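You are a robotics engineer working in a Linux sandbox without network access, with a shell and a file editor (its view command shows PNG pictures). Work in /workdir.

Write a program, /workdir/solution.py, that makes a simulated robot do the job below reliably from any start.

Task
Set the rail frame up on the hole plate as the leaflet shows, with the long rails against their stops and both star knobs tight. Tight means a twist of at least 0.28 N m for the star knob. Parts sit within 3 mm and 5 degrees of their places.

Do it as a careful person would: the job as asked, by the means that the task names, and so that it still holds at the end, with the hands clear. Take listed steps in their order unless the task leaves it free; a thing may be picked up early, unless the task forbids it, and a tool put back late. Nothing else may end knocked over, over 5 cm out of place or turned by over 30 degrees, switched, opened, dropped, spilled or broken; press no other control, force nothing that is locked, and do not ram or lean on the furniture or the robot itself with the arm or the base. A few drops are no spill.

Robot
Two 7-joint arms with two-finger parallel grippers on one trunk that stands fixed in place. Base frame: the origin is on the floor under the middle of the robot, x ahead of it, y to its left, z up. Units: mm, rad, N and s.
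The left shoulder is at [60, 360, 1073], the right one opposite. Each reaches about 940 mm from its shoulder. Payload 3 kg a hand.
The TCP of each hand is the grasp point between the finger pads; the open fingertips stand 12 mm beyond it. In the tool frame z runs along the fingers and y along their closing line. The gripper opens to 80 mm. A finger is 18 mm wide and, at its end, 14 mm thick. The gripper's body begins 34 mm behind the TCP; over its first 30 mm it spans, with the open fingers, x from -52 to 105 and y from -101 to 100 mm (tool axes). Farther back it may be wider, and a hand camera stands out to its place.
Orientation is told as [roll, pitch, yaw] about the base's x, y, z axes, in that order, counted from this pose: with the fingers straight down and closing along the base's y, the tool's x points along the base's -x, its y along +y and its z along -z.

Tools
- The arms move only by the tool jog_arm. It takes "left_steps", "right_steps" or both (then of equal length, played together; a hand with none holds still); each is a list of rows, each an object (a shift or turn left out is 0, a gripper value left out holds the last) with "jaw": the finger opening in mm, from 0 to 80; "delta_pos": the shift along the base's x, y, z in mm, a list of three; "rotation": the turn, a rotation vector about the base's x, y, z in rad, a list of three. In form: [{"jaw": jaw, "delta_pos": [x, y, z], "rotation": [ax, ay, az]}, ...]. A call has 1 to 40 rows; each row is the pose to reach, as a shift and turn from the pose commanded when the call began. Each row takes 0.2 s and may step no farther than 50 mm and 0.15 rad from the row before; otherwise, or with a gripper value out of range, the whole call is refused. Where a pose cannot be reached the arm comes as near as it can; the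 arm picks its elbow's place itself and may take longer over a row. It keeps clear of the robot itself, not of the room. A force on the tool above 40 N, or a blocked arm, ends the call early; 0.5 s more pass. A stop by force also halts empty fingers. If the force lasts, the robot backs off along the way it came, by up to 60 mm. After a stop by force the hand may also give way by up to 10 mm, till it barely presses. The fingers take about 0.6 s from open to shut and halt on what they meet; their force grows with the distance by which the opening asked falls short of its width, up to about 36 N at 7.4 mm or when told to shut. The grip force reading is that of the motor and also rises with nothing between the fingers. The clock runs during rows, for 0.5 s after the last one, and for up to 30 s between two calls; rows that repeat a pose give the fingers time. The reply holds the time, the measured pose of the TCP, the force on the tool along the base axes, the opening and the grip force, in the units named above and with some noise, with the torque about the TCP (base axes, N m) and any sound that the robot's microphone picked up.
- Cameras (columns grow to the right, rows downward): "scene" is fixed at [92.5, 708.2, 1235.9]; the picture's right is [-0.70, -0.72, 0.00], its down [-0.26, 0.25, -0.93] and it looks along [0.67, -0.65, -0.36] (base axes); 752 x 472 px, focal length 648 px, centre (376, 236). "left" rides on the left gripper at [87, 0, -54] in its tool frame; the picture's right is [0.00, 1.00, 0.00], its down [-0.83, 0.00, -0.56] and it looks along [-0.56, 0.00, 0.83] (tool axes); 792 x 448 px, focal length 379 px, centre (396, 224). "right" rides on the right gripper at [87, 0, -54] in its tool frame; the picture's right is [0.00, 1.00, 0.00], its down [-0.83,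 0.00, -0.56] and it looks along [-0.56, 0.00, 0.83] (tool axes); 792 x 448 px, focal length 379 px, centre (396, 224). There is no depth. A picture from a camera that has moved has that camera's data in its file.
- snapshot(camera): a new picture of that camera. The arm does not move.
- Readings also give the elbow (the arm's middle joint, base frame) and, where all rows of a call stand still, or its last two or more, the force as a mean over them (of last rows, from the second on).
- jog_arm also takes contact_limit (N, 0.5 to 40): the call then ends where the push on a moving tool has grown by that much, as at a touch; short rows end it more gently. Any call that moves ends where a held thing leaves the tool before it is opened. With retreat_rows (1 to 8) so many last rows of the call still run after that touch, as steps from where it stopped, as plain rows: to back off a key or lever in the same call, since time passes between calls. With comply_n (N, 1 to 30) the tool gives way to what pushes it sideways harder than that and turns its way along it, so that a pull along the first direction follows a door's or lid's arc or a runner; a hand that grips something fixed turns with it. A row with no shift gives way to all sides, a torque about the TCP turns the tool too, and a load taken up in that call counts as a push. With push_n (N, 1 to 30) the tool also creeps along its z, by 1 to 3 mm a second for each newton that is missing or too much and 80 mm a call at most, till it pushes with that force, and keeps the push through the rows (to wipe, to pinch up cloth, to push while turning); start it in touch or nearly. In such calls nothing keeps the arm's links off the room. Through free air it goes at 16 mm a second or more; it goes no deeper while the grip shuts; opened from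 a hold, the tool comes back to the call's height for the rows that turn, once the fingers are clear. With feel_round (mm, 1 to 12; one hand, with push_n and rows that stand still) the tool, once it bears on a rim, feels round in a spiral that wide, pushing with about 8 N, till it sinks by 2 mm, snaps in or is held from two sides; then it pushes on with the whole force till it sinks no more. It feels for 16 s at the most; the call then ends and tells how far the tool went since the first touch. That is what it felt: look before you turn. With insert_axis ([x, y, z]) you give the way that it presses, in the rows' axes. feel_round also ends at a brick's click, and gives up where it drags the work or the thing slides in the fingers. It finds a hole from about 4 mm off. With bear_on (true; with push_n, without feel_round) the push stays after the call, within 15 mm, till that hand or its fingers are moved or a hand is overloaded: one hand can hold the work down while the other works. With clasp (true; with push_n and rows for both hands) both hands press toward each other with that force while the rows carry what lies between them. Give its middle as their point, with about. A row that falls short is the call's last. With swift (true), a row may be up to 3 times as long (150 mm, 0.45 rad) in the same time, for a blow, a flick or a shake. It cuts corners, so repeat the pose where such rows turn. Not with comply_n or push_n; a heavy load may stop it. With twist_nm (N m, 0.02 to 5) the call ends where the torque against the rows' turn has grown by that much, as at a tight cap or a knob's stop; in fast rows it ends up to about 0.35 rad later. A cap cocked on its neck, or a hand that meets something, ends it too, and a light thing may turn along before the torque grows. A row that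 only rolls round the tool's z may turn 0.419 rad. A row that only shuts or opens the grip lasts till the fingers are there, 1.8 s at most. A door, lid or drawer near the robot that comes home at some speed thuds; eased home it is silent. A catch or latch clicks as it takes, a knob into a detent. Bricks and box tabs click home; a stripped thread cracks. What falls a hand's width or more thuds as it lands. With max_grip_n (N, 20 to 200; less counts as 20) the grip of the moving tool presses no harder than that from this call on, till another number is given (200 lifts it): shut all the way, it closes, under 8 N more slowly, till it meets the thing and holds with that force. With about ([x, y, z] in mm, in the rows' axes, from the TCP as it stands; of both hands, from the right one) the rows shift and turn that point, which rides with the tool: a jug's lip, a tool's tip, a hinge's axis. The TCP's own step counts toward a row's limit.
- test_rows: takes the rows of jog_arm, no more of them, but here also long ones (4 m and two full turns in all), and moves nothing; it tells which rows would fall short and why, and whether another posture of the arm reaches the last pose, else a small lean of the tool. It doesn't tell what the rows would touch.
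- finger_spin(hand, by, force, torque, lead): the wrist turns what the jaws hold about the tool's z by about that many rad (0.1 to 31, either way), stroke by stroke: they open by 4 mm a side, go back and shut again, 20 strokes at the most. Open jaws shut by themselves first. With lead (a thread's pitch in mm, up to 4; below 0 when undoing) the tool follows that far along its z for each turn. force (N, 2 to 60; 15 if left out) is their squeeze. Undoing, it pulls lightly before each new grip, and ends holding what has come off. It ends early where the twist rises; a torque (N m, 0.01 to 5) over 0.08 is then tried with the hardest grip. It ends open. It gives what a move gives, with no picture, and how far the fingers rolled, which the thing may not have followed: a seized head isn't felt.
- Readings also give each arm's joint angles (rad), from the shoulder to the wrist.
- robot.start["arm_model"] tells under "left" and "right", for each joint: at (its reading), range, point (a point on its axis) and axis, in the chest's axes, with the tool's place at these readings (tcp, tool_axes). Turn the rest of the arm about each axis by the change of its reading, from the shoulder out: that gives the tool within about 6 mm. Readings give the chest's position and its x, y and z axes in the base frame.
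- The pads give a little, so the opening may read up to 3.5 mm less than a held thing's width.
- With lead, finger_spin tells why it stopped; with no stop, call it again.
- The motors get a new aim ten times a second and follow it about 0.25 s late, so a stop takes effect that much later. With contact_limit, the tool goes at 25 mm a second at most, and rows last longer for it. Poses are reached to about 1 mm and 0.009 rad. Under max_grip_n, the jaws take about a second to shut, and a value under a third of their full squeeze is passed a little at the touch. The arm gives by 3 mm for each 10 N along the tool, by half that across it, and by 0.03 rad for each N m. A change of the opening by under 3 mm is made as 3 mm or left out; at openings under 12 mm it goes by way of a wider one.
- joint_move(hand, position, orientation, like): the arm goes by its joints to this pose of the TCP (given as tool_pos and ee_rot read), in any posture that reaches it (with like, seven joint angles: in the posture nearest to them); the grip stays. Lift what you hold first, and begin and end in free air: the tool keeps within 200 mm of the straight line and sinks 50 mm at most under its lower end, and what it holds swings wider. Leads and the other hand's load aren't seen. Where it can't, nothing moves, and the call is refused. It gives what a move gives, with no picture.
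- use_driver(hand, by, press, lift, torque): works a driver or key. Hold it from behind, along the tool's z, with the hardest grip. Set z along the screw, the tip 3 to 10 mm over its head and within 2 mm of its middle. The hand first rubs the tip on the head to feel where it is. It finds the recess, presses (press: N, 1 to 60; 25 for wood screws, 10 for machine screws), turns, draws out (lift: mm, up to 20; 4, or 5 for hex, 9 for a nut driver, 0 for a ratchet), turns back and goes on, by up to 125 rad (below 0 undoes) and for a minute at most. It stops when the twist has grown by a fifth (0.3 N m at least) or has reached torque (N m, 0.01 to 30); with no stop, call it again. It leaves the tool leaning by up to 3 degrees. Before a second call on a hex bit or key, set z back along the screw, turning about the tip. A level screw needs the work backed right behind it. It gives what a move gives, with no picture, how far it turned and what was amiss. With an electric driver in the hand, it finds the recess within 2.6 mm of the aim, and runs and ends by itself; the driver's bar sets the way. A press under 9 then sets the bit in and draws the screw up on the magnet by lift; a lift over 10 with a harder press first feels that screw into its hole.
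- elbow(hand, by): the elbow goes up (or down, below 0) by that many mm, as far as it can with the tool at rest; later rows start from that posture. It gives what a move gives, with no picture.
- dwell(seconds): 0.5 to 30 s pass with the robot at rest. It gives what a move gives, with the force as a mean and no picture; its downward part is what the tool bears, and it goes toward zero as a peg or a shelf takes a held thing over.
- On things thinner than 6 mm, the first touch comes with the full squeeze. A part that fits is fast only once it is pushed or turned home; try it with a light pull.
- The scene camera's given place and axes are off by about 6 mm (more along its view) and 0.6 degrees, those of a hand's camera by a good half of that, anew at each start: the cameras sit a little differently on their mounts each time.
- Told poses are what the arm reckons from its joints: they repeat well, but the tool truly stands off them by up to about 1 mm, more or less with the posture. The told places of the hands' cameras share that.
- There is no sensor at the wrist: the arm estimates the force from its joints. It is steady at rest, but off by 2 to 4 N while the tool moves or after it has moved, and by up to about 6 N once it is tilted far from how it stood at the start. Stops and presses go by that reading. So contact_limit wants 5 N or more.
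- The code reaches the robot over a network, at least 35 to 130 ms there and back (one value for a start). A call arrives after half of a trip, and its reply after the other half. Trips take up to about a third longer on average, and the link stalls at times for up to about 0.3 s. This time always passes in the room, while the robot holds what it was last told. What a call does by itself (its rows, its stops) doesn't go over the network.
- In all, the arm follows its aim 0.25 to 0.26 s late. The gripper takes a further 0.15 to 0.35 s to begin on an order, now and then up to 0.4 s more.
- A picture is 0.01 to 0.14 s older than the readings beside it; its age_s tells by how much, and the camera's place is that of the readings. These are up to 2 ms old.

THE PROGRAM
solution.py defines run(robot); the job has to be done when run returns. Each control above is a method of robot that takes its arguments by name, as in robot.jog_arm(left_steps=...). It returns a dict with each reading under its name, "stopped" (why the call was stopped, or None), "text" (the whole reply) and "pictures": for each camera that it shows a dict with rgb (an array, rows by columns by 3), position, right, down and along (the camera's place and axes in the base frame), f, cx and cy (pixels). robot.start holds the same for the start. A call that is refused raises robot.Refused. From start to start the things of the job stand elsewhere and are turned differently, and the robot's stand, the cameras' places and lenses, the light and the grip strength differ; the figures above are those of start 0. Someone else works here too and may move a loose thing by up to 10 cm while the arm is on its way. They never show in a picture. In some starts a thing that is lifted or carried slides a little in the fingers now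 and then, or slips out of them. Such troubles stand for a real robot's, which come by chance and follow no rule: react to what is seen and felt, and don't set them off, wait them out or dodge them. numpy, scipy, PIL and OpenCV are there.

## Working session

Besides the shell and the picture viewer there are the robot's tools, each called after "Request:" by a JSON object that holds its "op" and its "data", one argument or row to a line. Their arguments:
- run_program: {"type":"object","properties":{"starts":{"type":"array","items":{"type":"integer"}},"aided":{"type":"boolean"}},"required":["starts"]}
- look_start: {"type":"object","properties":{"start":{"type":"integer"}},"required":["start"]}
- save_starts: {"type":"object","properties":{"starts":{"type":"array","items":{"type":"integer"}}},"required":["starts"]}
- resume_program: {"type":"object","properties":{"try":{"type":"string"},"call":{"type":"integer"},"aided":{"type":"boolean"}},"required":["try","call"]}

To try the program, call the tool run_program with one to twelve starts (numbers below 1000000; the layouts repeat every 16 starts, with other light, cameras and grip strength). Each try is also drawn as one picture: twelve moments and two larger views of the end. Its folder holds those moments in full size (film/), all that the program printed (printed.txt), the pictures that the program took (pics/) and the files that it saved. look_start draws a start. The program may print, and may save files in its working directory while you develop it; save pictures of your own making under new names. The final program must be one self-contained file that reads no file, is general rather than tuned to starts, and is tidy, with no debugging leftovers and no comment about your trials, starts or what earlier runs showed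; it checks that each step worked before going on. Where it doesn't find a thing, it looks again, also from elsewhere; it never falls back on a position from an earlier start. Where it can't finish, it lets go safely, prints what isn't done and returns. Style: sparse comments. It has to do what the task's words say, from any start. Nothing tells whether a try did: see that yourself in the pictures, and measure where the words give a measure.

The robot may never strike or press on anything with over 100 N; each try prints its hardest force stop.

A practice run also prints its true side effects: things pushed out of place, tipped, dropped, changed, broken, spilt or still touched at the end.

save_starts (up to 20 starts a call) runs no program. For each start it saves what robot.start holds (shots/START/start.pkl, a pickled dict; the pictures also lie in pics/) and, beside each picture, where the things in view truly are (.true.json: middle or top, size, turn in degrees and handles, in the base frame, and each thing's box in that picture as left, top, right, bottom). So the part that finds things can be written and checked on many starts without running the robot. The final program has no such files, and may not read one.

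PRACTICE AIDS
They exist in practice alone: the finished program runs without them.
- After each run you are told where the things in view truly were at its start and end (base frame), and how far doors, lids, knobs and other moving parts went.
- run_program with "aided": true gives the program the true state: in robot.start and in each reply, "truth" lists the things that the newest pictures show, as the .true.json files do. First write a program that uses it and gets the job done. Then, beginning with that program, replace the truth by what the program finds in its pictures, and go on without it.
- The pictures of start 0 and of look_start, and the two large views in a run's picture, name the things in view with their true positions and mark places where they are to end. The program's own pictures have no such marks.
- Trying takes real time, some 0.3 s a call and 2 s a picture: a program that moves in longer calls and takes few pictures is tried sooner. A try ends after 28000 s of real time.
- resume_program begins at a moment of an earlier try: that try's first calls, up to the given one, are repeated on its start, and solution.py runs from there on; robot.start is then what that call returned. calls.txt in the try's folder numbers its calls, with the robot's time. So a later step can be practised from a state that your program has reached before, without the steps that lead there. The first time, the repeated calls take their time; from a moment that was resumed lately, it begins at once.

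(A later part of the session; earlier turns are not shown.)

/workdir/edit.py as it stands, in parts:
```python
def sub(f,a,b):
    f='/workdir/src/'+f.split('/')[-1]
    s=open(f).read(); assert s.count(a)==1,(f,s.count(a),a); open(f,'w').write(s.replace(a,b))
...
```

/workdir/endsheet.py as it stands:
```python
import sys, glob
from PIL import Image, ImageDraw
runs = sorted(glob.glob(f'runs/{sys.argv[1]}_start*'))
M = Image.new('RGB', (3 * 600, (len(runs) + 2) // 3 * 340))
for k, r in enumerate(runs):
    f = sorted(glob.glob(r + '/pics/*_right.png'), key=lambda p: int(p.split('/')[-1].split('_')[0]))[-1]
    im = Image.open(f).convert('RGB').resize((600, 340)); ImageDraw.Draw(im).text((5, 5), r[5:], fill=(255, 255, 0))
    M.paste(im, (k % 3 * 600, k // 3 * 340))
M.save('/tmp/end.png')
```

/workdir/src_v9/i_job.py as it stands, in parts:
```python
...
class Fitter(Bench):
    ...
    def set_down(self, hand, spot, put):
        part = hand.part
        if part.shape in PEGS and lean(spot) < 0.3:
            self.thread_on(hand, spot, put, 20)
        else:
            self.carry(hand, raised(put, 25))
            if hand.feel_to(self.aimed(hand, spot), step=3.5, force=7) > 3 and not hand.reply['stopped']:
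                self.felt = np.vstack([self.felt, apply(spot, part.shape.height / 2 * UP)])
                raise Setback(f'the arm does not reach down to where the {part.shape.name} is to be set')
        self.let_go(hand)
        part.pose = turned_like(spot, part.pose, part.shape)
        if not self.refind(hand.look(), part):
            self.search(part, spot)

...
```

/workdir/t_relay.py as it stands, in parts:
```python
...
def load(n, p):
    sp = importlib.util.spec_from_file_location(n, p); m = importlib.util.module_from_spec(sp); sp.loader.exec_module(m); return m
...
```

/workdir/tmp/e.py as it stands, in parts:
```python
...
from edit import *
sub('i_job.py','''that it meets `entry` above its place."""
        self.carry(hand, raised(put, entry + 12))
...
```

```bash
cd /workdir && python endsheet.py 045 && cat > t_path.py <<'E'
import json, glob, sys, numpy as np
for run in sys.argv[1:]:
    print(run)
    fs = sorted((f for f in glob.glob(f'runs/{run}/pics/*.json') if 'scene' not in f and 'true' not in f), key=lambda f: int(f.split('/')[-1].split('_')[0]))
    for f in fs:
        j = json.load(open(f)); a, dn = np.array(j['along']), np.array(j['down'])
        z = 0.83 * a - 0.56 * dn; x = -0.56 * a - 0.83 * dn; z /= np.linalg.norm(z)
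        p = np.array(j['position']) - 87 * x + 54 * z
        n = int(f.split('/')[-1].split('_')[0])
        if 205 < n < 330: print('  ', f.split('/')[-1][:-5], (p - [780, -20, 768]).round(1), 'tilt %.2f' % np.arccos(-z[2]), 'yaw %.2f' % np.arctan2(-x[1], -x[0]))
E
python t_path.py 045_start376 045_start378
```

```text
045_start376
   210_right [-100.5  -23.8   78.2] tilt 0.41 yaw -2.86
   216_right [   0.5 -173.9   67.7] tilt 0.41 yaw 3.11
   223_right [   0.7 -174.4   76.9] tilt 0.42 yaw 3.11
   226_right [ -93.2 -255.2   39.9] tilt 0.36 yaw -3.09
   232_right [-11.6  75.2 100.8] tilt 0.36 yaw -3.14
   241_right [-12.2  75.9  66.8] tilt 0.36 yaw -3.13
   244_right [  47.6 -268.3   39.7] tilt 0.36 yaw 2.95
   248_right [  29.5 -271.8  187.1] tilt 0.50 yaw -3.14
   250_right [  90.9 -294.9  131.9] tilt 0.50 yaw -3.14
   252_right [  90.8 -175.2  133.3] tilt 0.50 yaw -3.13
   254_right [ 151.2 -239.8   45.4] tilt 0.60 yaw 3.01
   260_right [-69.1 -29.5  56.4] tilt 0.60 yaw 1.58
   264_right [ 150.8 -239.7   28.9] tilt 0.60 yaw 3.02
   269_right [ 150.6 -239.1   50.8] tilt 0.83 yaw 3.03
   272_right [ 152.7 -239.5   45.2] tilt 0.62 yaw 2.93
   278_right [90.3  1.5 56.7] tilt 0.62 yaw 3.04
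   283_right [91.6 -0.1 72.2] tilt 0.61 yaw 3.04
   289_left [49.3  0.3 72.2] tilt 0.48 yaw -3.13
   295_left [-12.  -74.2 105.5] tilt 0.48 yaw -3.14
   301_left [-12.4 -74.3 105.2] tilt 0.49 yaw -3.14
   308_left [-12.6 -75.1  71.5] tilt 0.50 yaw -3.14
   312_right [-194.9 -178.    42.8] tilt 0.46 yaw 1.53
   319_right [  67.3 -153.6   78.2] tilt 0.46 yaw -1.63
   325_right [  65.9 -154.    70.7] tilt 0.46 yaw -1.63
   328_right [  57.8 -304.1   67.5] tilt 0.46 yaw -1.63
045_start378
   210_right [-100.   -26.    77.8] tilt 0.41 yaw -2.87
   217_right [  -0.  -174.9   67.3] tilt 0.42 yaw 3.11
   225_right [  -0.4 -175.    77. ] tilt 0.42 yaw 3.11
   229_right [ -92.4 -253.9   39.4] tilt 0.35 yaw 3.05
   235_right [-13.   74.7 101.2] tilt 0.36 yaw -3.14
   242_right [-12.5  74.3  66.9] tilt 0.38 yaw 3.13
   245_right [  65.5 -256.1   39.4] tilt 0.36 yaw -3.04
   253_right [-69.5 -25.1  49.6] tilt 0.36 yaw 1.58
   256_right [  65.5 -256.2   19.8] tilt 0.36 yaw -3.04
   260_right [  65.3 -255.3   39.6] tilt 0.41 yaw -3.04
   263_right [  29.  -258.5   43.6] tilt 0.31 yaw -3.09
   270_right [47.   0.7 54.2] tilt 0.32 yaw 3.09
   274_right [46.3 -1.4 70.4] tilt 0.32 yaw 3.12
   277_right [47.8  0.3 68. ] tilt 0.35 yaw -3.13
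   284_right [-12.7 -74.8  99.6] tilt 0.35 yaw -3.13
   291_right [-12.  -75.   67.4] tilt 0.36 yaw -3.13
   294_right [-186.4 -188.6   39. ] tilt 0.20 yaw 1.46
   301_right [  65.1 -153.6   75.8] tilt 0.20 yaw -1.62
   307_right [  65.2 -154.    67.1] tilt 0.21 yaw -1.63
   310_right [  55.9 -304.8   67.7] tilt 0.45 yaw -1.63
   324_left [-203.7  222.3   39.5] tilt 0.19 yaw -1.54
```

View /tmp/end.png

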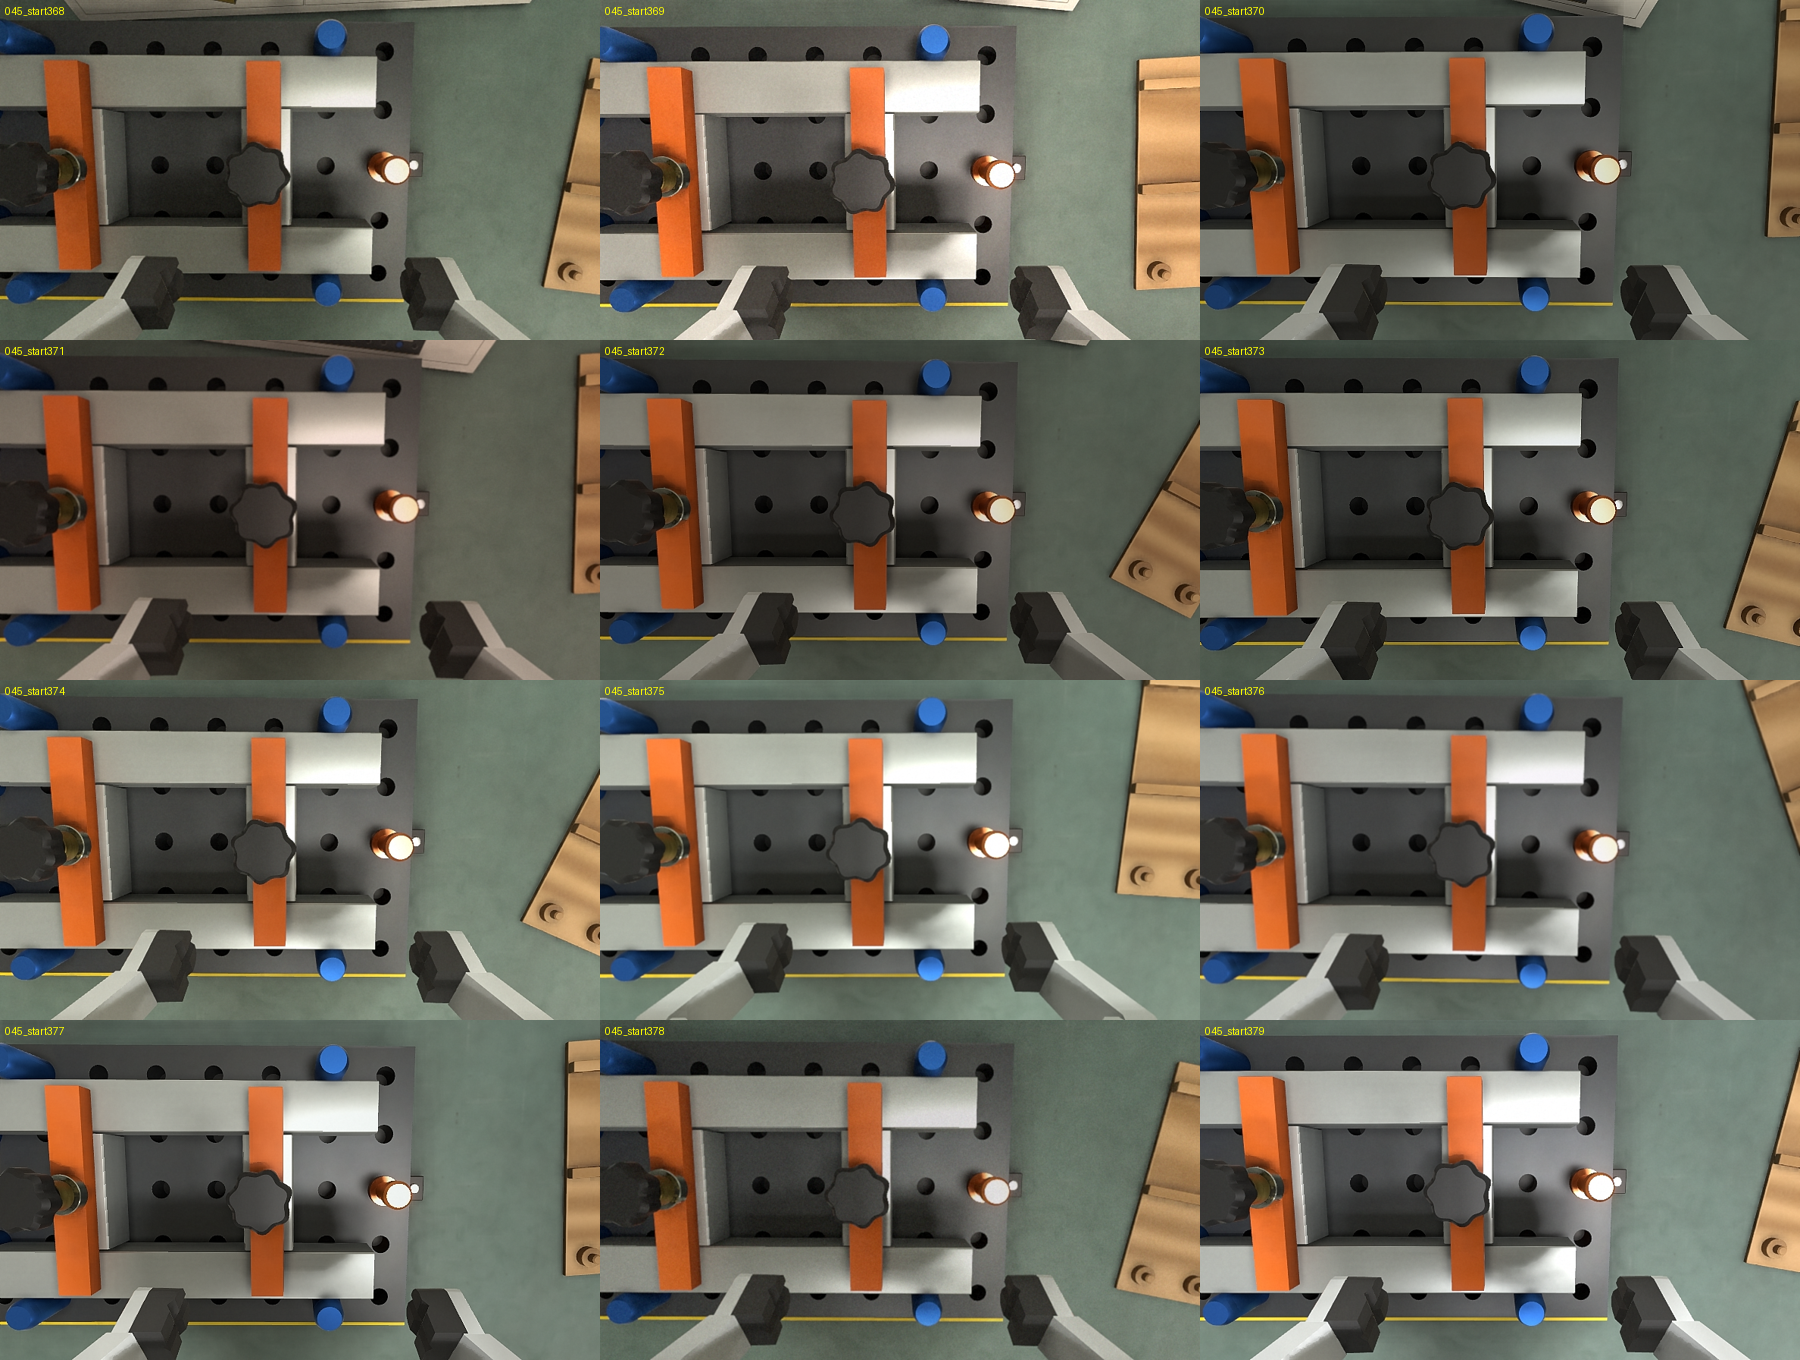

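```bash
cd /workdir && python - <<'E'
import glob
for run, want in (('045_start378', 253), ('045_start376', 260)):
    ns = sorted(int(f.split('/')[-1].split('_')[0]) for f in glob.glob(f'runs/{run}/pics/*.png'))
    ns = [n for n in ns if n > 0]
    calls = [l.split() for l in open(f'runs/{run}/calls.txt') if l[0].isdigit()]
    snaps = [c for c in calls if c[3] == 'snapshot']
    k = int(snaps[ns.index(want)][0])
    print(run, len(ns), len(snaps), [' '.join(c) for c in calls if k - 3 <= int(c[0]) <= k + 8])
from PIL import Image
M=Image.new('RGB',(792*2,448*2))
for i,n in enumerate(['045_start378/pics/253_right','045_start378/pics/256_right','045_start376/pics/260_right','045_start376/pics/264_right']):
    M.paste(Image.open('runs/'+n+'.png').convert('RGB'),((i%2)*792,(i//2)*448))
M.save('/tmp/m.png')
E
cat > solution.py <<'E'
def run(robot):
    rows = [{'delta_pos': [0, 0, -min(k, 8) * 25 / 8]} for k in range(1, 10)]
    print(robot.test_rows(right_steps=rows)['text'])
    r = robot.jog_arm(right_steps=rows, contact_limit=7)
    print([l for l in r['text'].split('\n') if 'right' in l], r['stopped'])
E
```

```text
045_start378 100 100 ['214 414.6 s jog_arm', '215 416.2 s jog_arm', '216 421.0 s jog_arm', '217 421.1 s snapshot', '218 424.1 s jog_arm', '219 429.2 s jog_arm', '220 429.3 s snapshot', '221 432.0 s jog_arm', '222 433.4 s jog_arm', '223 435.1 s jog_arm', '224 435.2 s snapshot', '225 437.7 s jog_arm']
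045_start376 105 105 ['221 425.5 s jog_arm', '222 427.1 s jog_arm', '223 431.9 s jog_arm', '224 432.1 s snapshot', '225 434.6 s jog_arm', '226 439.6 s jog_arm', '227 439.7 s snapshot', '228 442.5 s jog_arm', '229 443.7 s jog_arm', '230 444.9 s jog_arm', '231 446.5 s jog_arm', '232 446.6 s snapshot']
```

View /tmp/m.png

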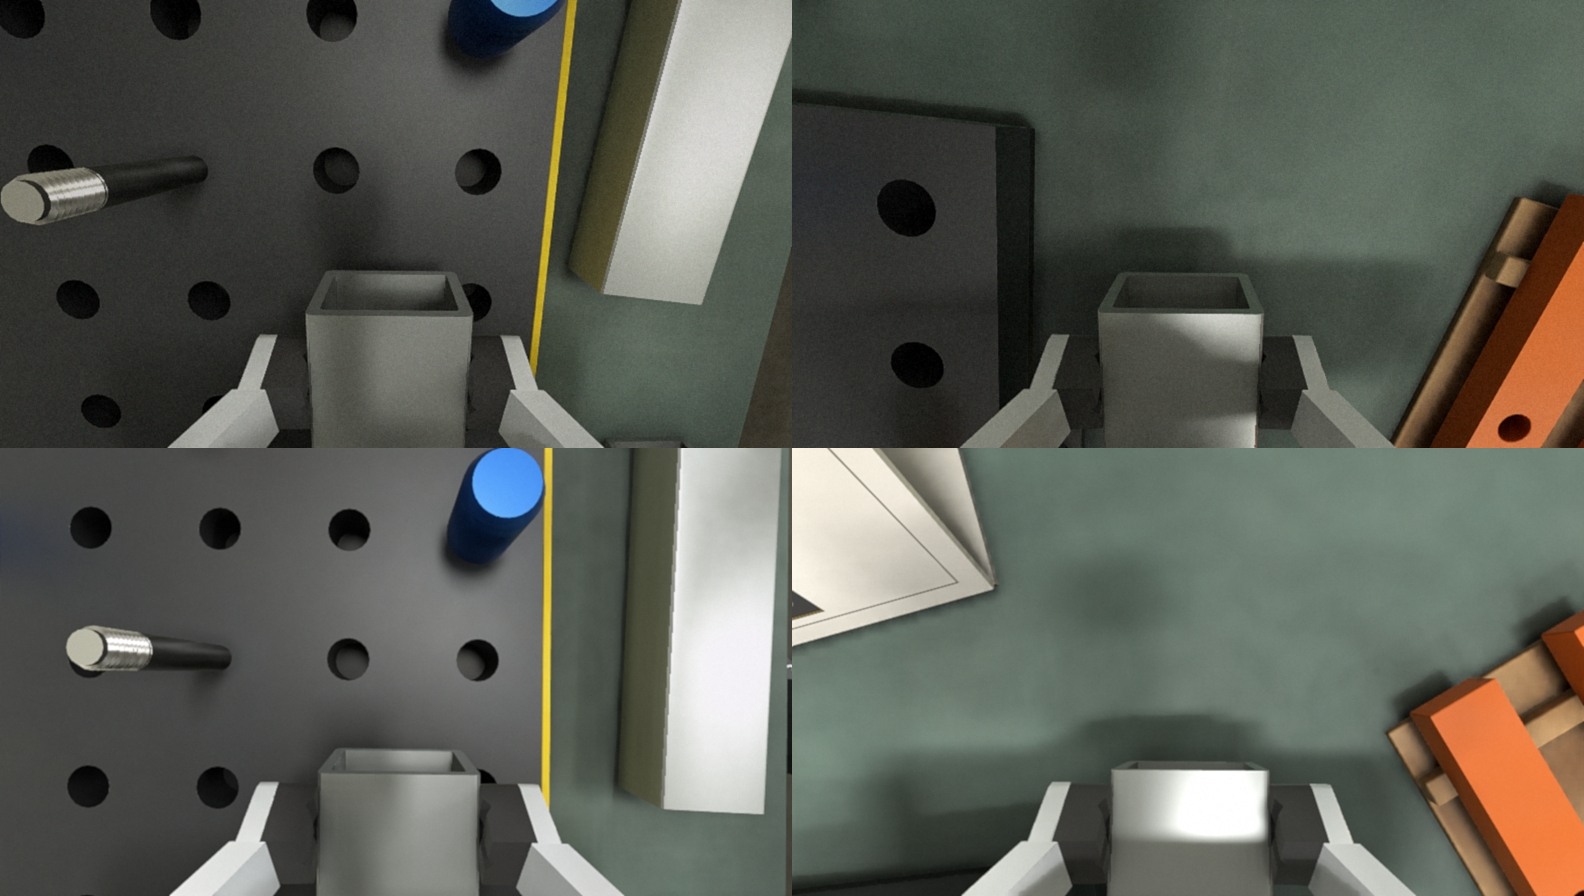

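Request:
{"op": "resume_program", "data": {
  "try": "045_start378",
  "call": 217
}}

```text
start 378: the program ran to its end; ended at 424 s after 2 calls; force stops 0; side effects: fx short1 is still touched; picture: runs/046_start378/film.png
truly, at the start (base frame, mm): stop pin middle [738.0, 317.0, 775.0], turned -109.0 degrees; stop pin middle [721.0, 269.0, 775.0], turned -109.0 degrees; stop pin middle [785.0, 300.0, 775.0], turned -109.0 degrees; stop pin middle [768.0, 253.0, 775.0], turned -109.0 degrees; stop pin middle [832.0, 284.0, 775.0], turned -109.0 degrees; stop pin middle [816.0, 237.0, 775.0], turned -109.0 degrees; earth post middle [863.0, 220.0, 778.0], turned -109.0 degrees; long frame rail middle [577.0, 203.0, 755.0], turned -89.0 degrees; short frame rail middle [700.0, -276.0, 755.0], turned -6.0 degrees; clamp bar middle [822.0, -394.0, 756.0], turned -11.0 degrees; thrust washer middle [689.0, -368.0, 754.0], turned -101.0 degrees; long frame rail middle [594.0, -209.0, 755.0], turned -96.0 degrees; short frame rail middle [821.0, -278.0, 755.0], turned 5.0 degrees; clamp bar middle [811.0, -448.0, 756.0], turned -11.0 degrees; thrust washer middle [679.0, -422.0, 754.0], turned -101.0 degrees; star knob middle [729.0, 436.0, 757.0], turned -60.0 degrees
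truly, at the end (base frame, mm): stop pin middle [680.0, -145.0, 777.0], turned -140.0 degrees; stop pin middle [880.0, 104.0, 777.0], turned -139.0 degrees; stop pin middle [830.0, 155.0, 777.0], turned -117.0 degrees; stop pin middle [680.0, 105.0, 777.0], turned -139.0 degrees; stop pin middle [880.0, -145.0, 777.0], turned -146.0 degrees; stop pin middle [730.0, 155.0, 777.0], turned -130.0 degrees; earth post middle [780.0, -195.0, 780.0], turned -158.0 degrees; long frame rail middle [577.0, 203.0, 755.0], turned -89.0 degrees; short frame rail middle [780.0, 54.0, 783.0], turned 0.0 degrees; clamp bar middle [822.0, -394.0, 756.0], turned -11.0 degrees; thrust washer middle [689.0, -368.0, 754.0], turned -101.0 degrees; long frame rail middle [594.0, -209.0, 755.0], turned -96.0 degrees; short frame rail middle [710.0, -21.0, 783.0], turned -91.0 degrees; clamp bar middle [811.0, -448.0, 756.0], turned -11.0 degrees; thrust washer middle [679.0, -422.0, 754.0], turned -101.0 degrees; star knob middle [729.0, 436.0, 757.0], turned -60.0 degrees
every row is in reach
['right_tool_pos: [709.6, -45.7, 795.2]', 'right_ee_rot: [0.003, 0.36, 1.571]', 'right_wrist_force: [1.2, 2.0, 0.4]', 'right_moment: [-0.36, 0.06, 0.07]', 'right_opening: 39.7', 'right_grip_force: 29.2', 'right_joint angles: [0.279, 1.068, 0.386, 1.152, -0.689, 1.246, -0.742]', 'right_elbow: [353.0, -243.1, 1158.0]', "right joints allow a turn about the tool's z of: [2.967, -2.967]", "stopped in row 9 (right hand): the force on the tool changed by as much as was asked; the commanded pose now lies on the row's line, as far along as the tool got"] stopped in row 9 (right hand): the force on the tool changed by as much as was asked; the commanded pose now lies on the row's line, as far along as the tool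 got
```

```bash
cd /workdir && cat > solution.py <<'E'
def run(robot):
    print([l for l in robot.start['text'].split('\n') if 'right' in l], robot.start['stopped'])
E
```

```text
(no output)
```

Request:
{"op": "resume_program", "data": {
  "try": "045_start378",
  "call": 218
}}

```text
start 378: the program ran to its end; ended at 424 s after 0 calls; force stops 0; side effects: fx short1 is still touched; picture: runs/047_start378/film.png
truly, at the start (base frame, mm): stop pin middle [738.0, 317.0, 775.0], turned -109.0 degrees; stop pin middle [721.0, 269.0, 775.0], turned -109.0 degrees; stop pin middle [785.0, 300.0, 775.0], turned -109.0 degrees; stop pin middle [768.0, 253.0, 775.0], turned -109.0 degrees; stop pin middle [832.0, 284.0, 775.0], turned -109.0 degrees; stop pin middle [816.0, 237.0, 775.0], turned -109.0 degrees; earth post middle [863.0, 220.0, 778.0], turned -109.0 degrees; long frame rail middle [577.0, 203.0, 755.0], turned -89.0 degrees; short frame rail middle [700.0, -276.0, 755.0], turned -6.0 degrees; clamp bar middle [822.0, -394.0, 756.0], turned -11.0 degrees; thrust washer middle [689.0, -368.0, 754.0], turned -101.0 degrees; long frame rail middle [594.0, -209.0, 755.0], turned -96.0 degrees; short frame rail middle [821.0, -278.0, 755.0], turned 5.0 degrees; clamp bar middle [811.0, -448.0, 756.0], turned -11.0 degrees; thrust washer middle [679.0, -422.0, 754.0], turned -101.0 degrees; star knob middle [729.0, 436.0, 757.0], turned -60.0 degrees
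truly, at the end (base frame, mm): stop pin middle [680.0, -145.0, 777.0], turned -140.0 degrees; stop pin middle [880.0, 104.0, 777.0], turned -139.0 degrees; stop pin middle [680.0, 105.0, 777.0], turned -139.0 degrees; stop pin middle [880.0, -145.0, 777.0], turned -146.0 degrees; earth post middle [780.0, -195.0, 780.0], turned -158.0 degrees; long frame rail middle [577.0, 203.0, 755.0], turned -89.0 degrees; short frame rail middle [780.0, 54.0, 783.0], turned 0.0 degrees; clamp bar middle [822.0, -394.0, 756.0], turned -11.0 degrees; thrust washer middle [689.0, -368.0, 754.0], turned -101.0 degrees; long frame rail middle [594.0, -209.0, 755.0], turned -96.0 degrees; short frame rail middle [711.0, -18.0, 784.0], turned -91.0 degrees; clamp bar middle [811.0, -448.0, 756.0], turned -11.0 degrees; thrust washer middle [679.0, -422.0, 754.0], turned -101.0 degrees; star knob middle [729.0, 436.0, 757.0], turned -60.0 degrees; star knob middle [822.0, 427.0, 757.0], turned -94.0 degrees; pin block middle [800.0, 268.0, 753.0], turned -109.0 degrees
['right_tool_pos: [710.1, -42.4, 795.9]', 'right_ee_rot: [-0.009, 0.41, 1.562]', 'right_wrist_force: [0.6, -0.5, 2.2]', 'right_moment: [0.05, -0.08, 0.01]', 'right_opening: 39.7', 'right_grip_force: 28.8', 'right_joint angles: [0.319, 1.093, 0.365, 1.101, -0.707, 1.297, -0.726]', 'right_elbow: [351.0, -233.0, 1150.2]', "right joints allow a turn about the tool's z of: [2.967, -2.967]"] None
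```

```bash
cd /workdir && python - <<'E'
from edit import *
sub('i_job.py',"step=3.5, force=7) > 3 and not","step=3.5, force=7) > 6 and not")
E
./build.sh final && python lint.py; cp solution.py final_v10.py; rm -rf src_v10; cp -r src src_v10; diff final_v9.py solution.py
```

```text
arg unused flanks eye
1575c1575
<             if hand.feel_to(self.aimed(hand, spot), step=3.5, force=7) > 3 and not hand.reply['stopped']:
---
>             if hand.feel_to(self.aimed(hand, spot), step=3.5, force=7) > 6 and not hand.reply['stopped']:
```

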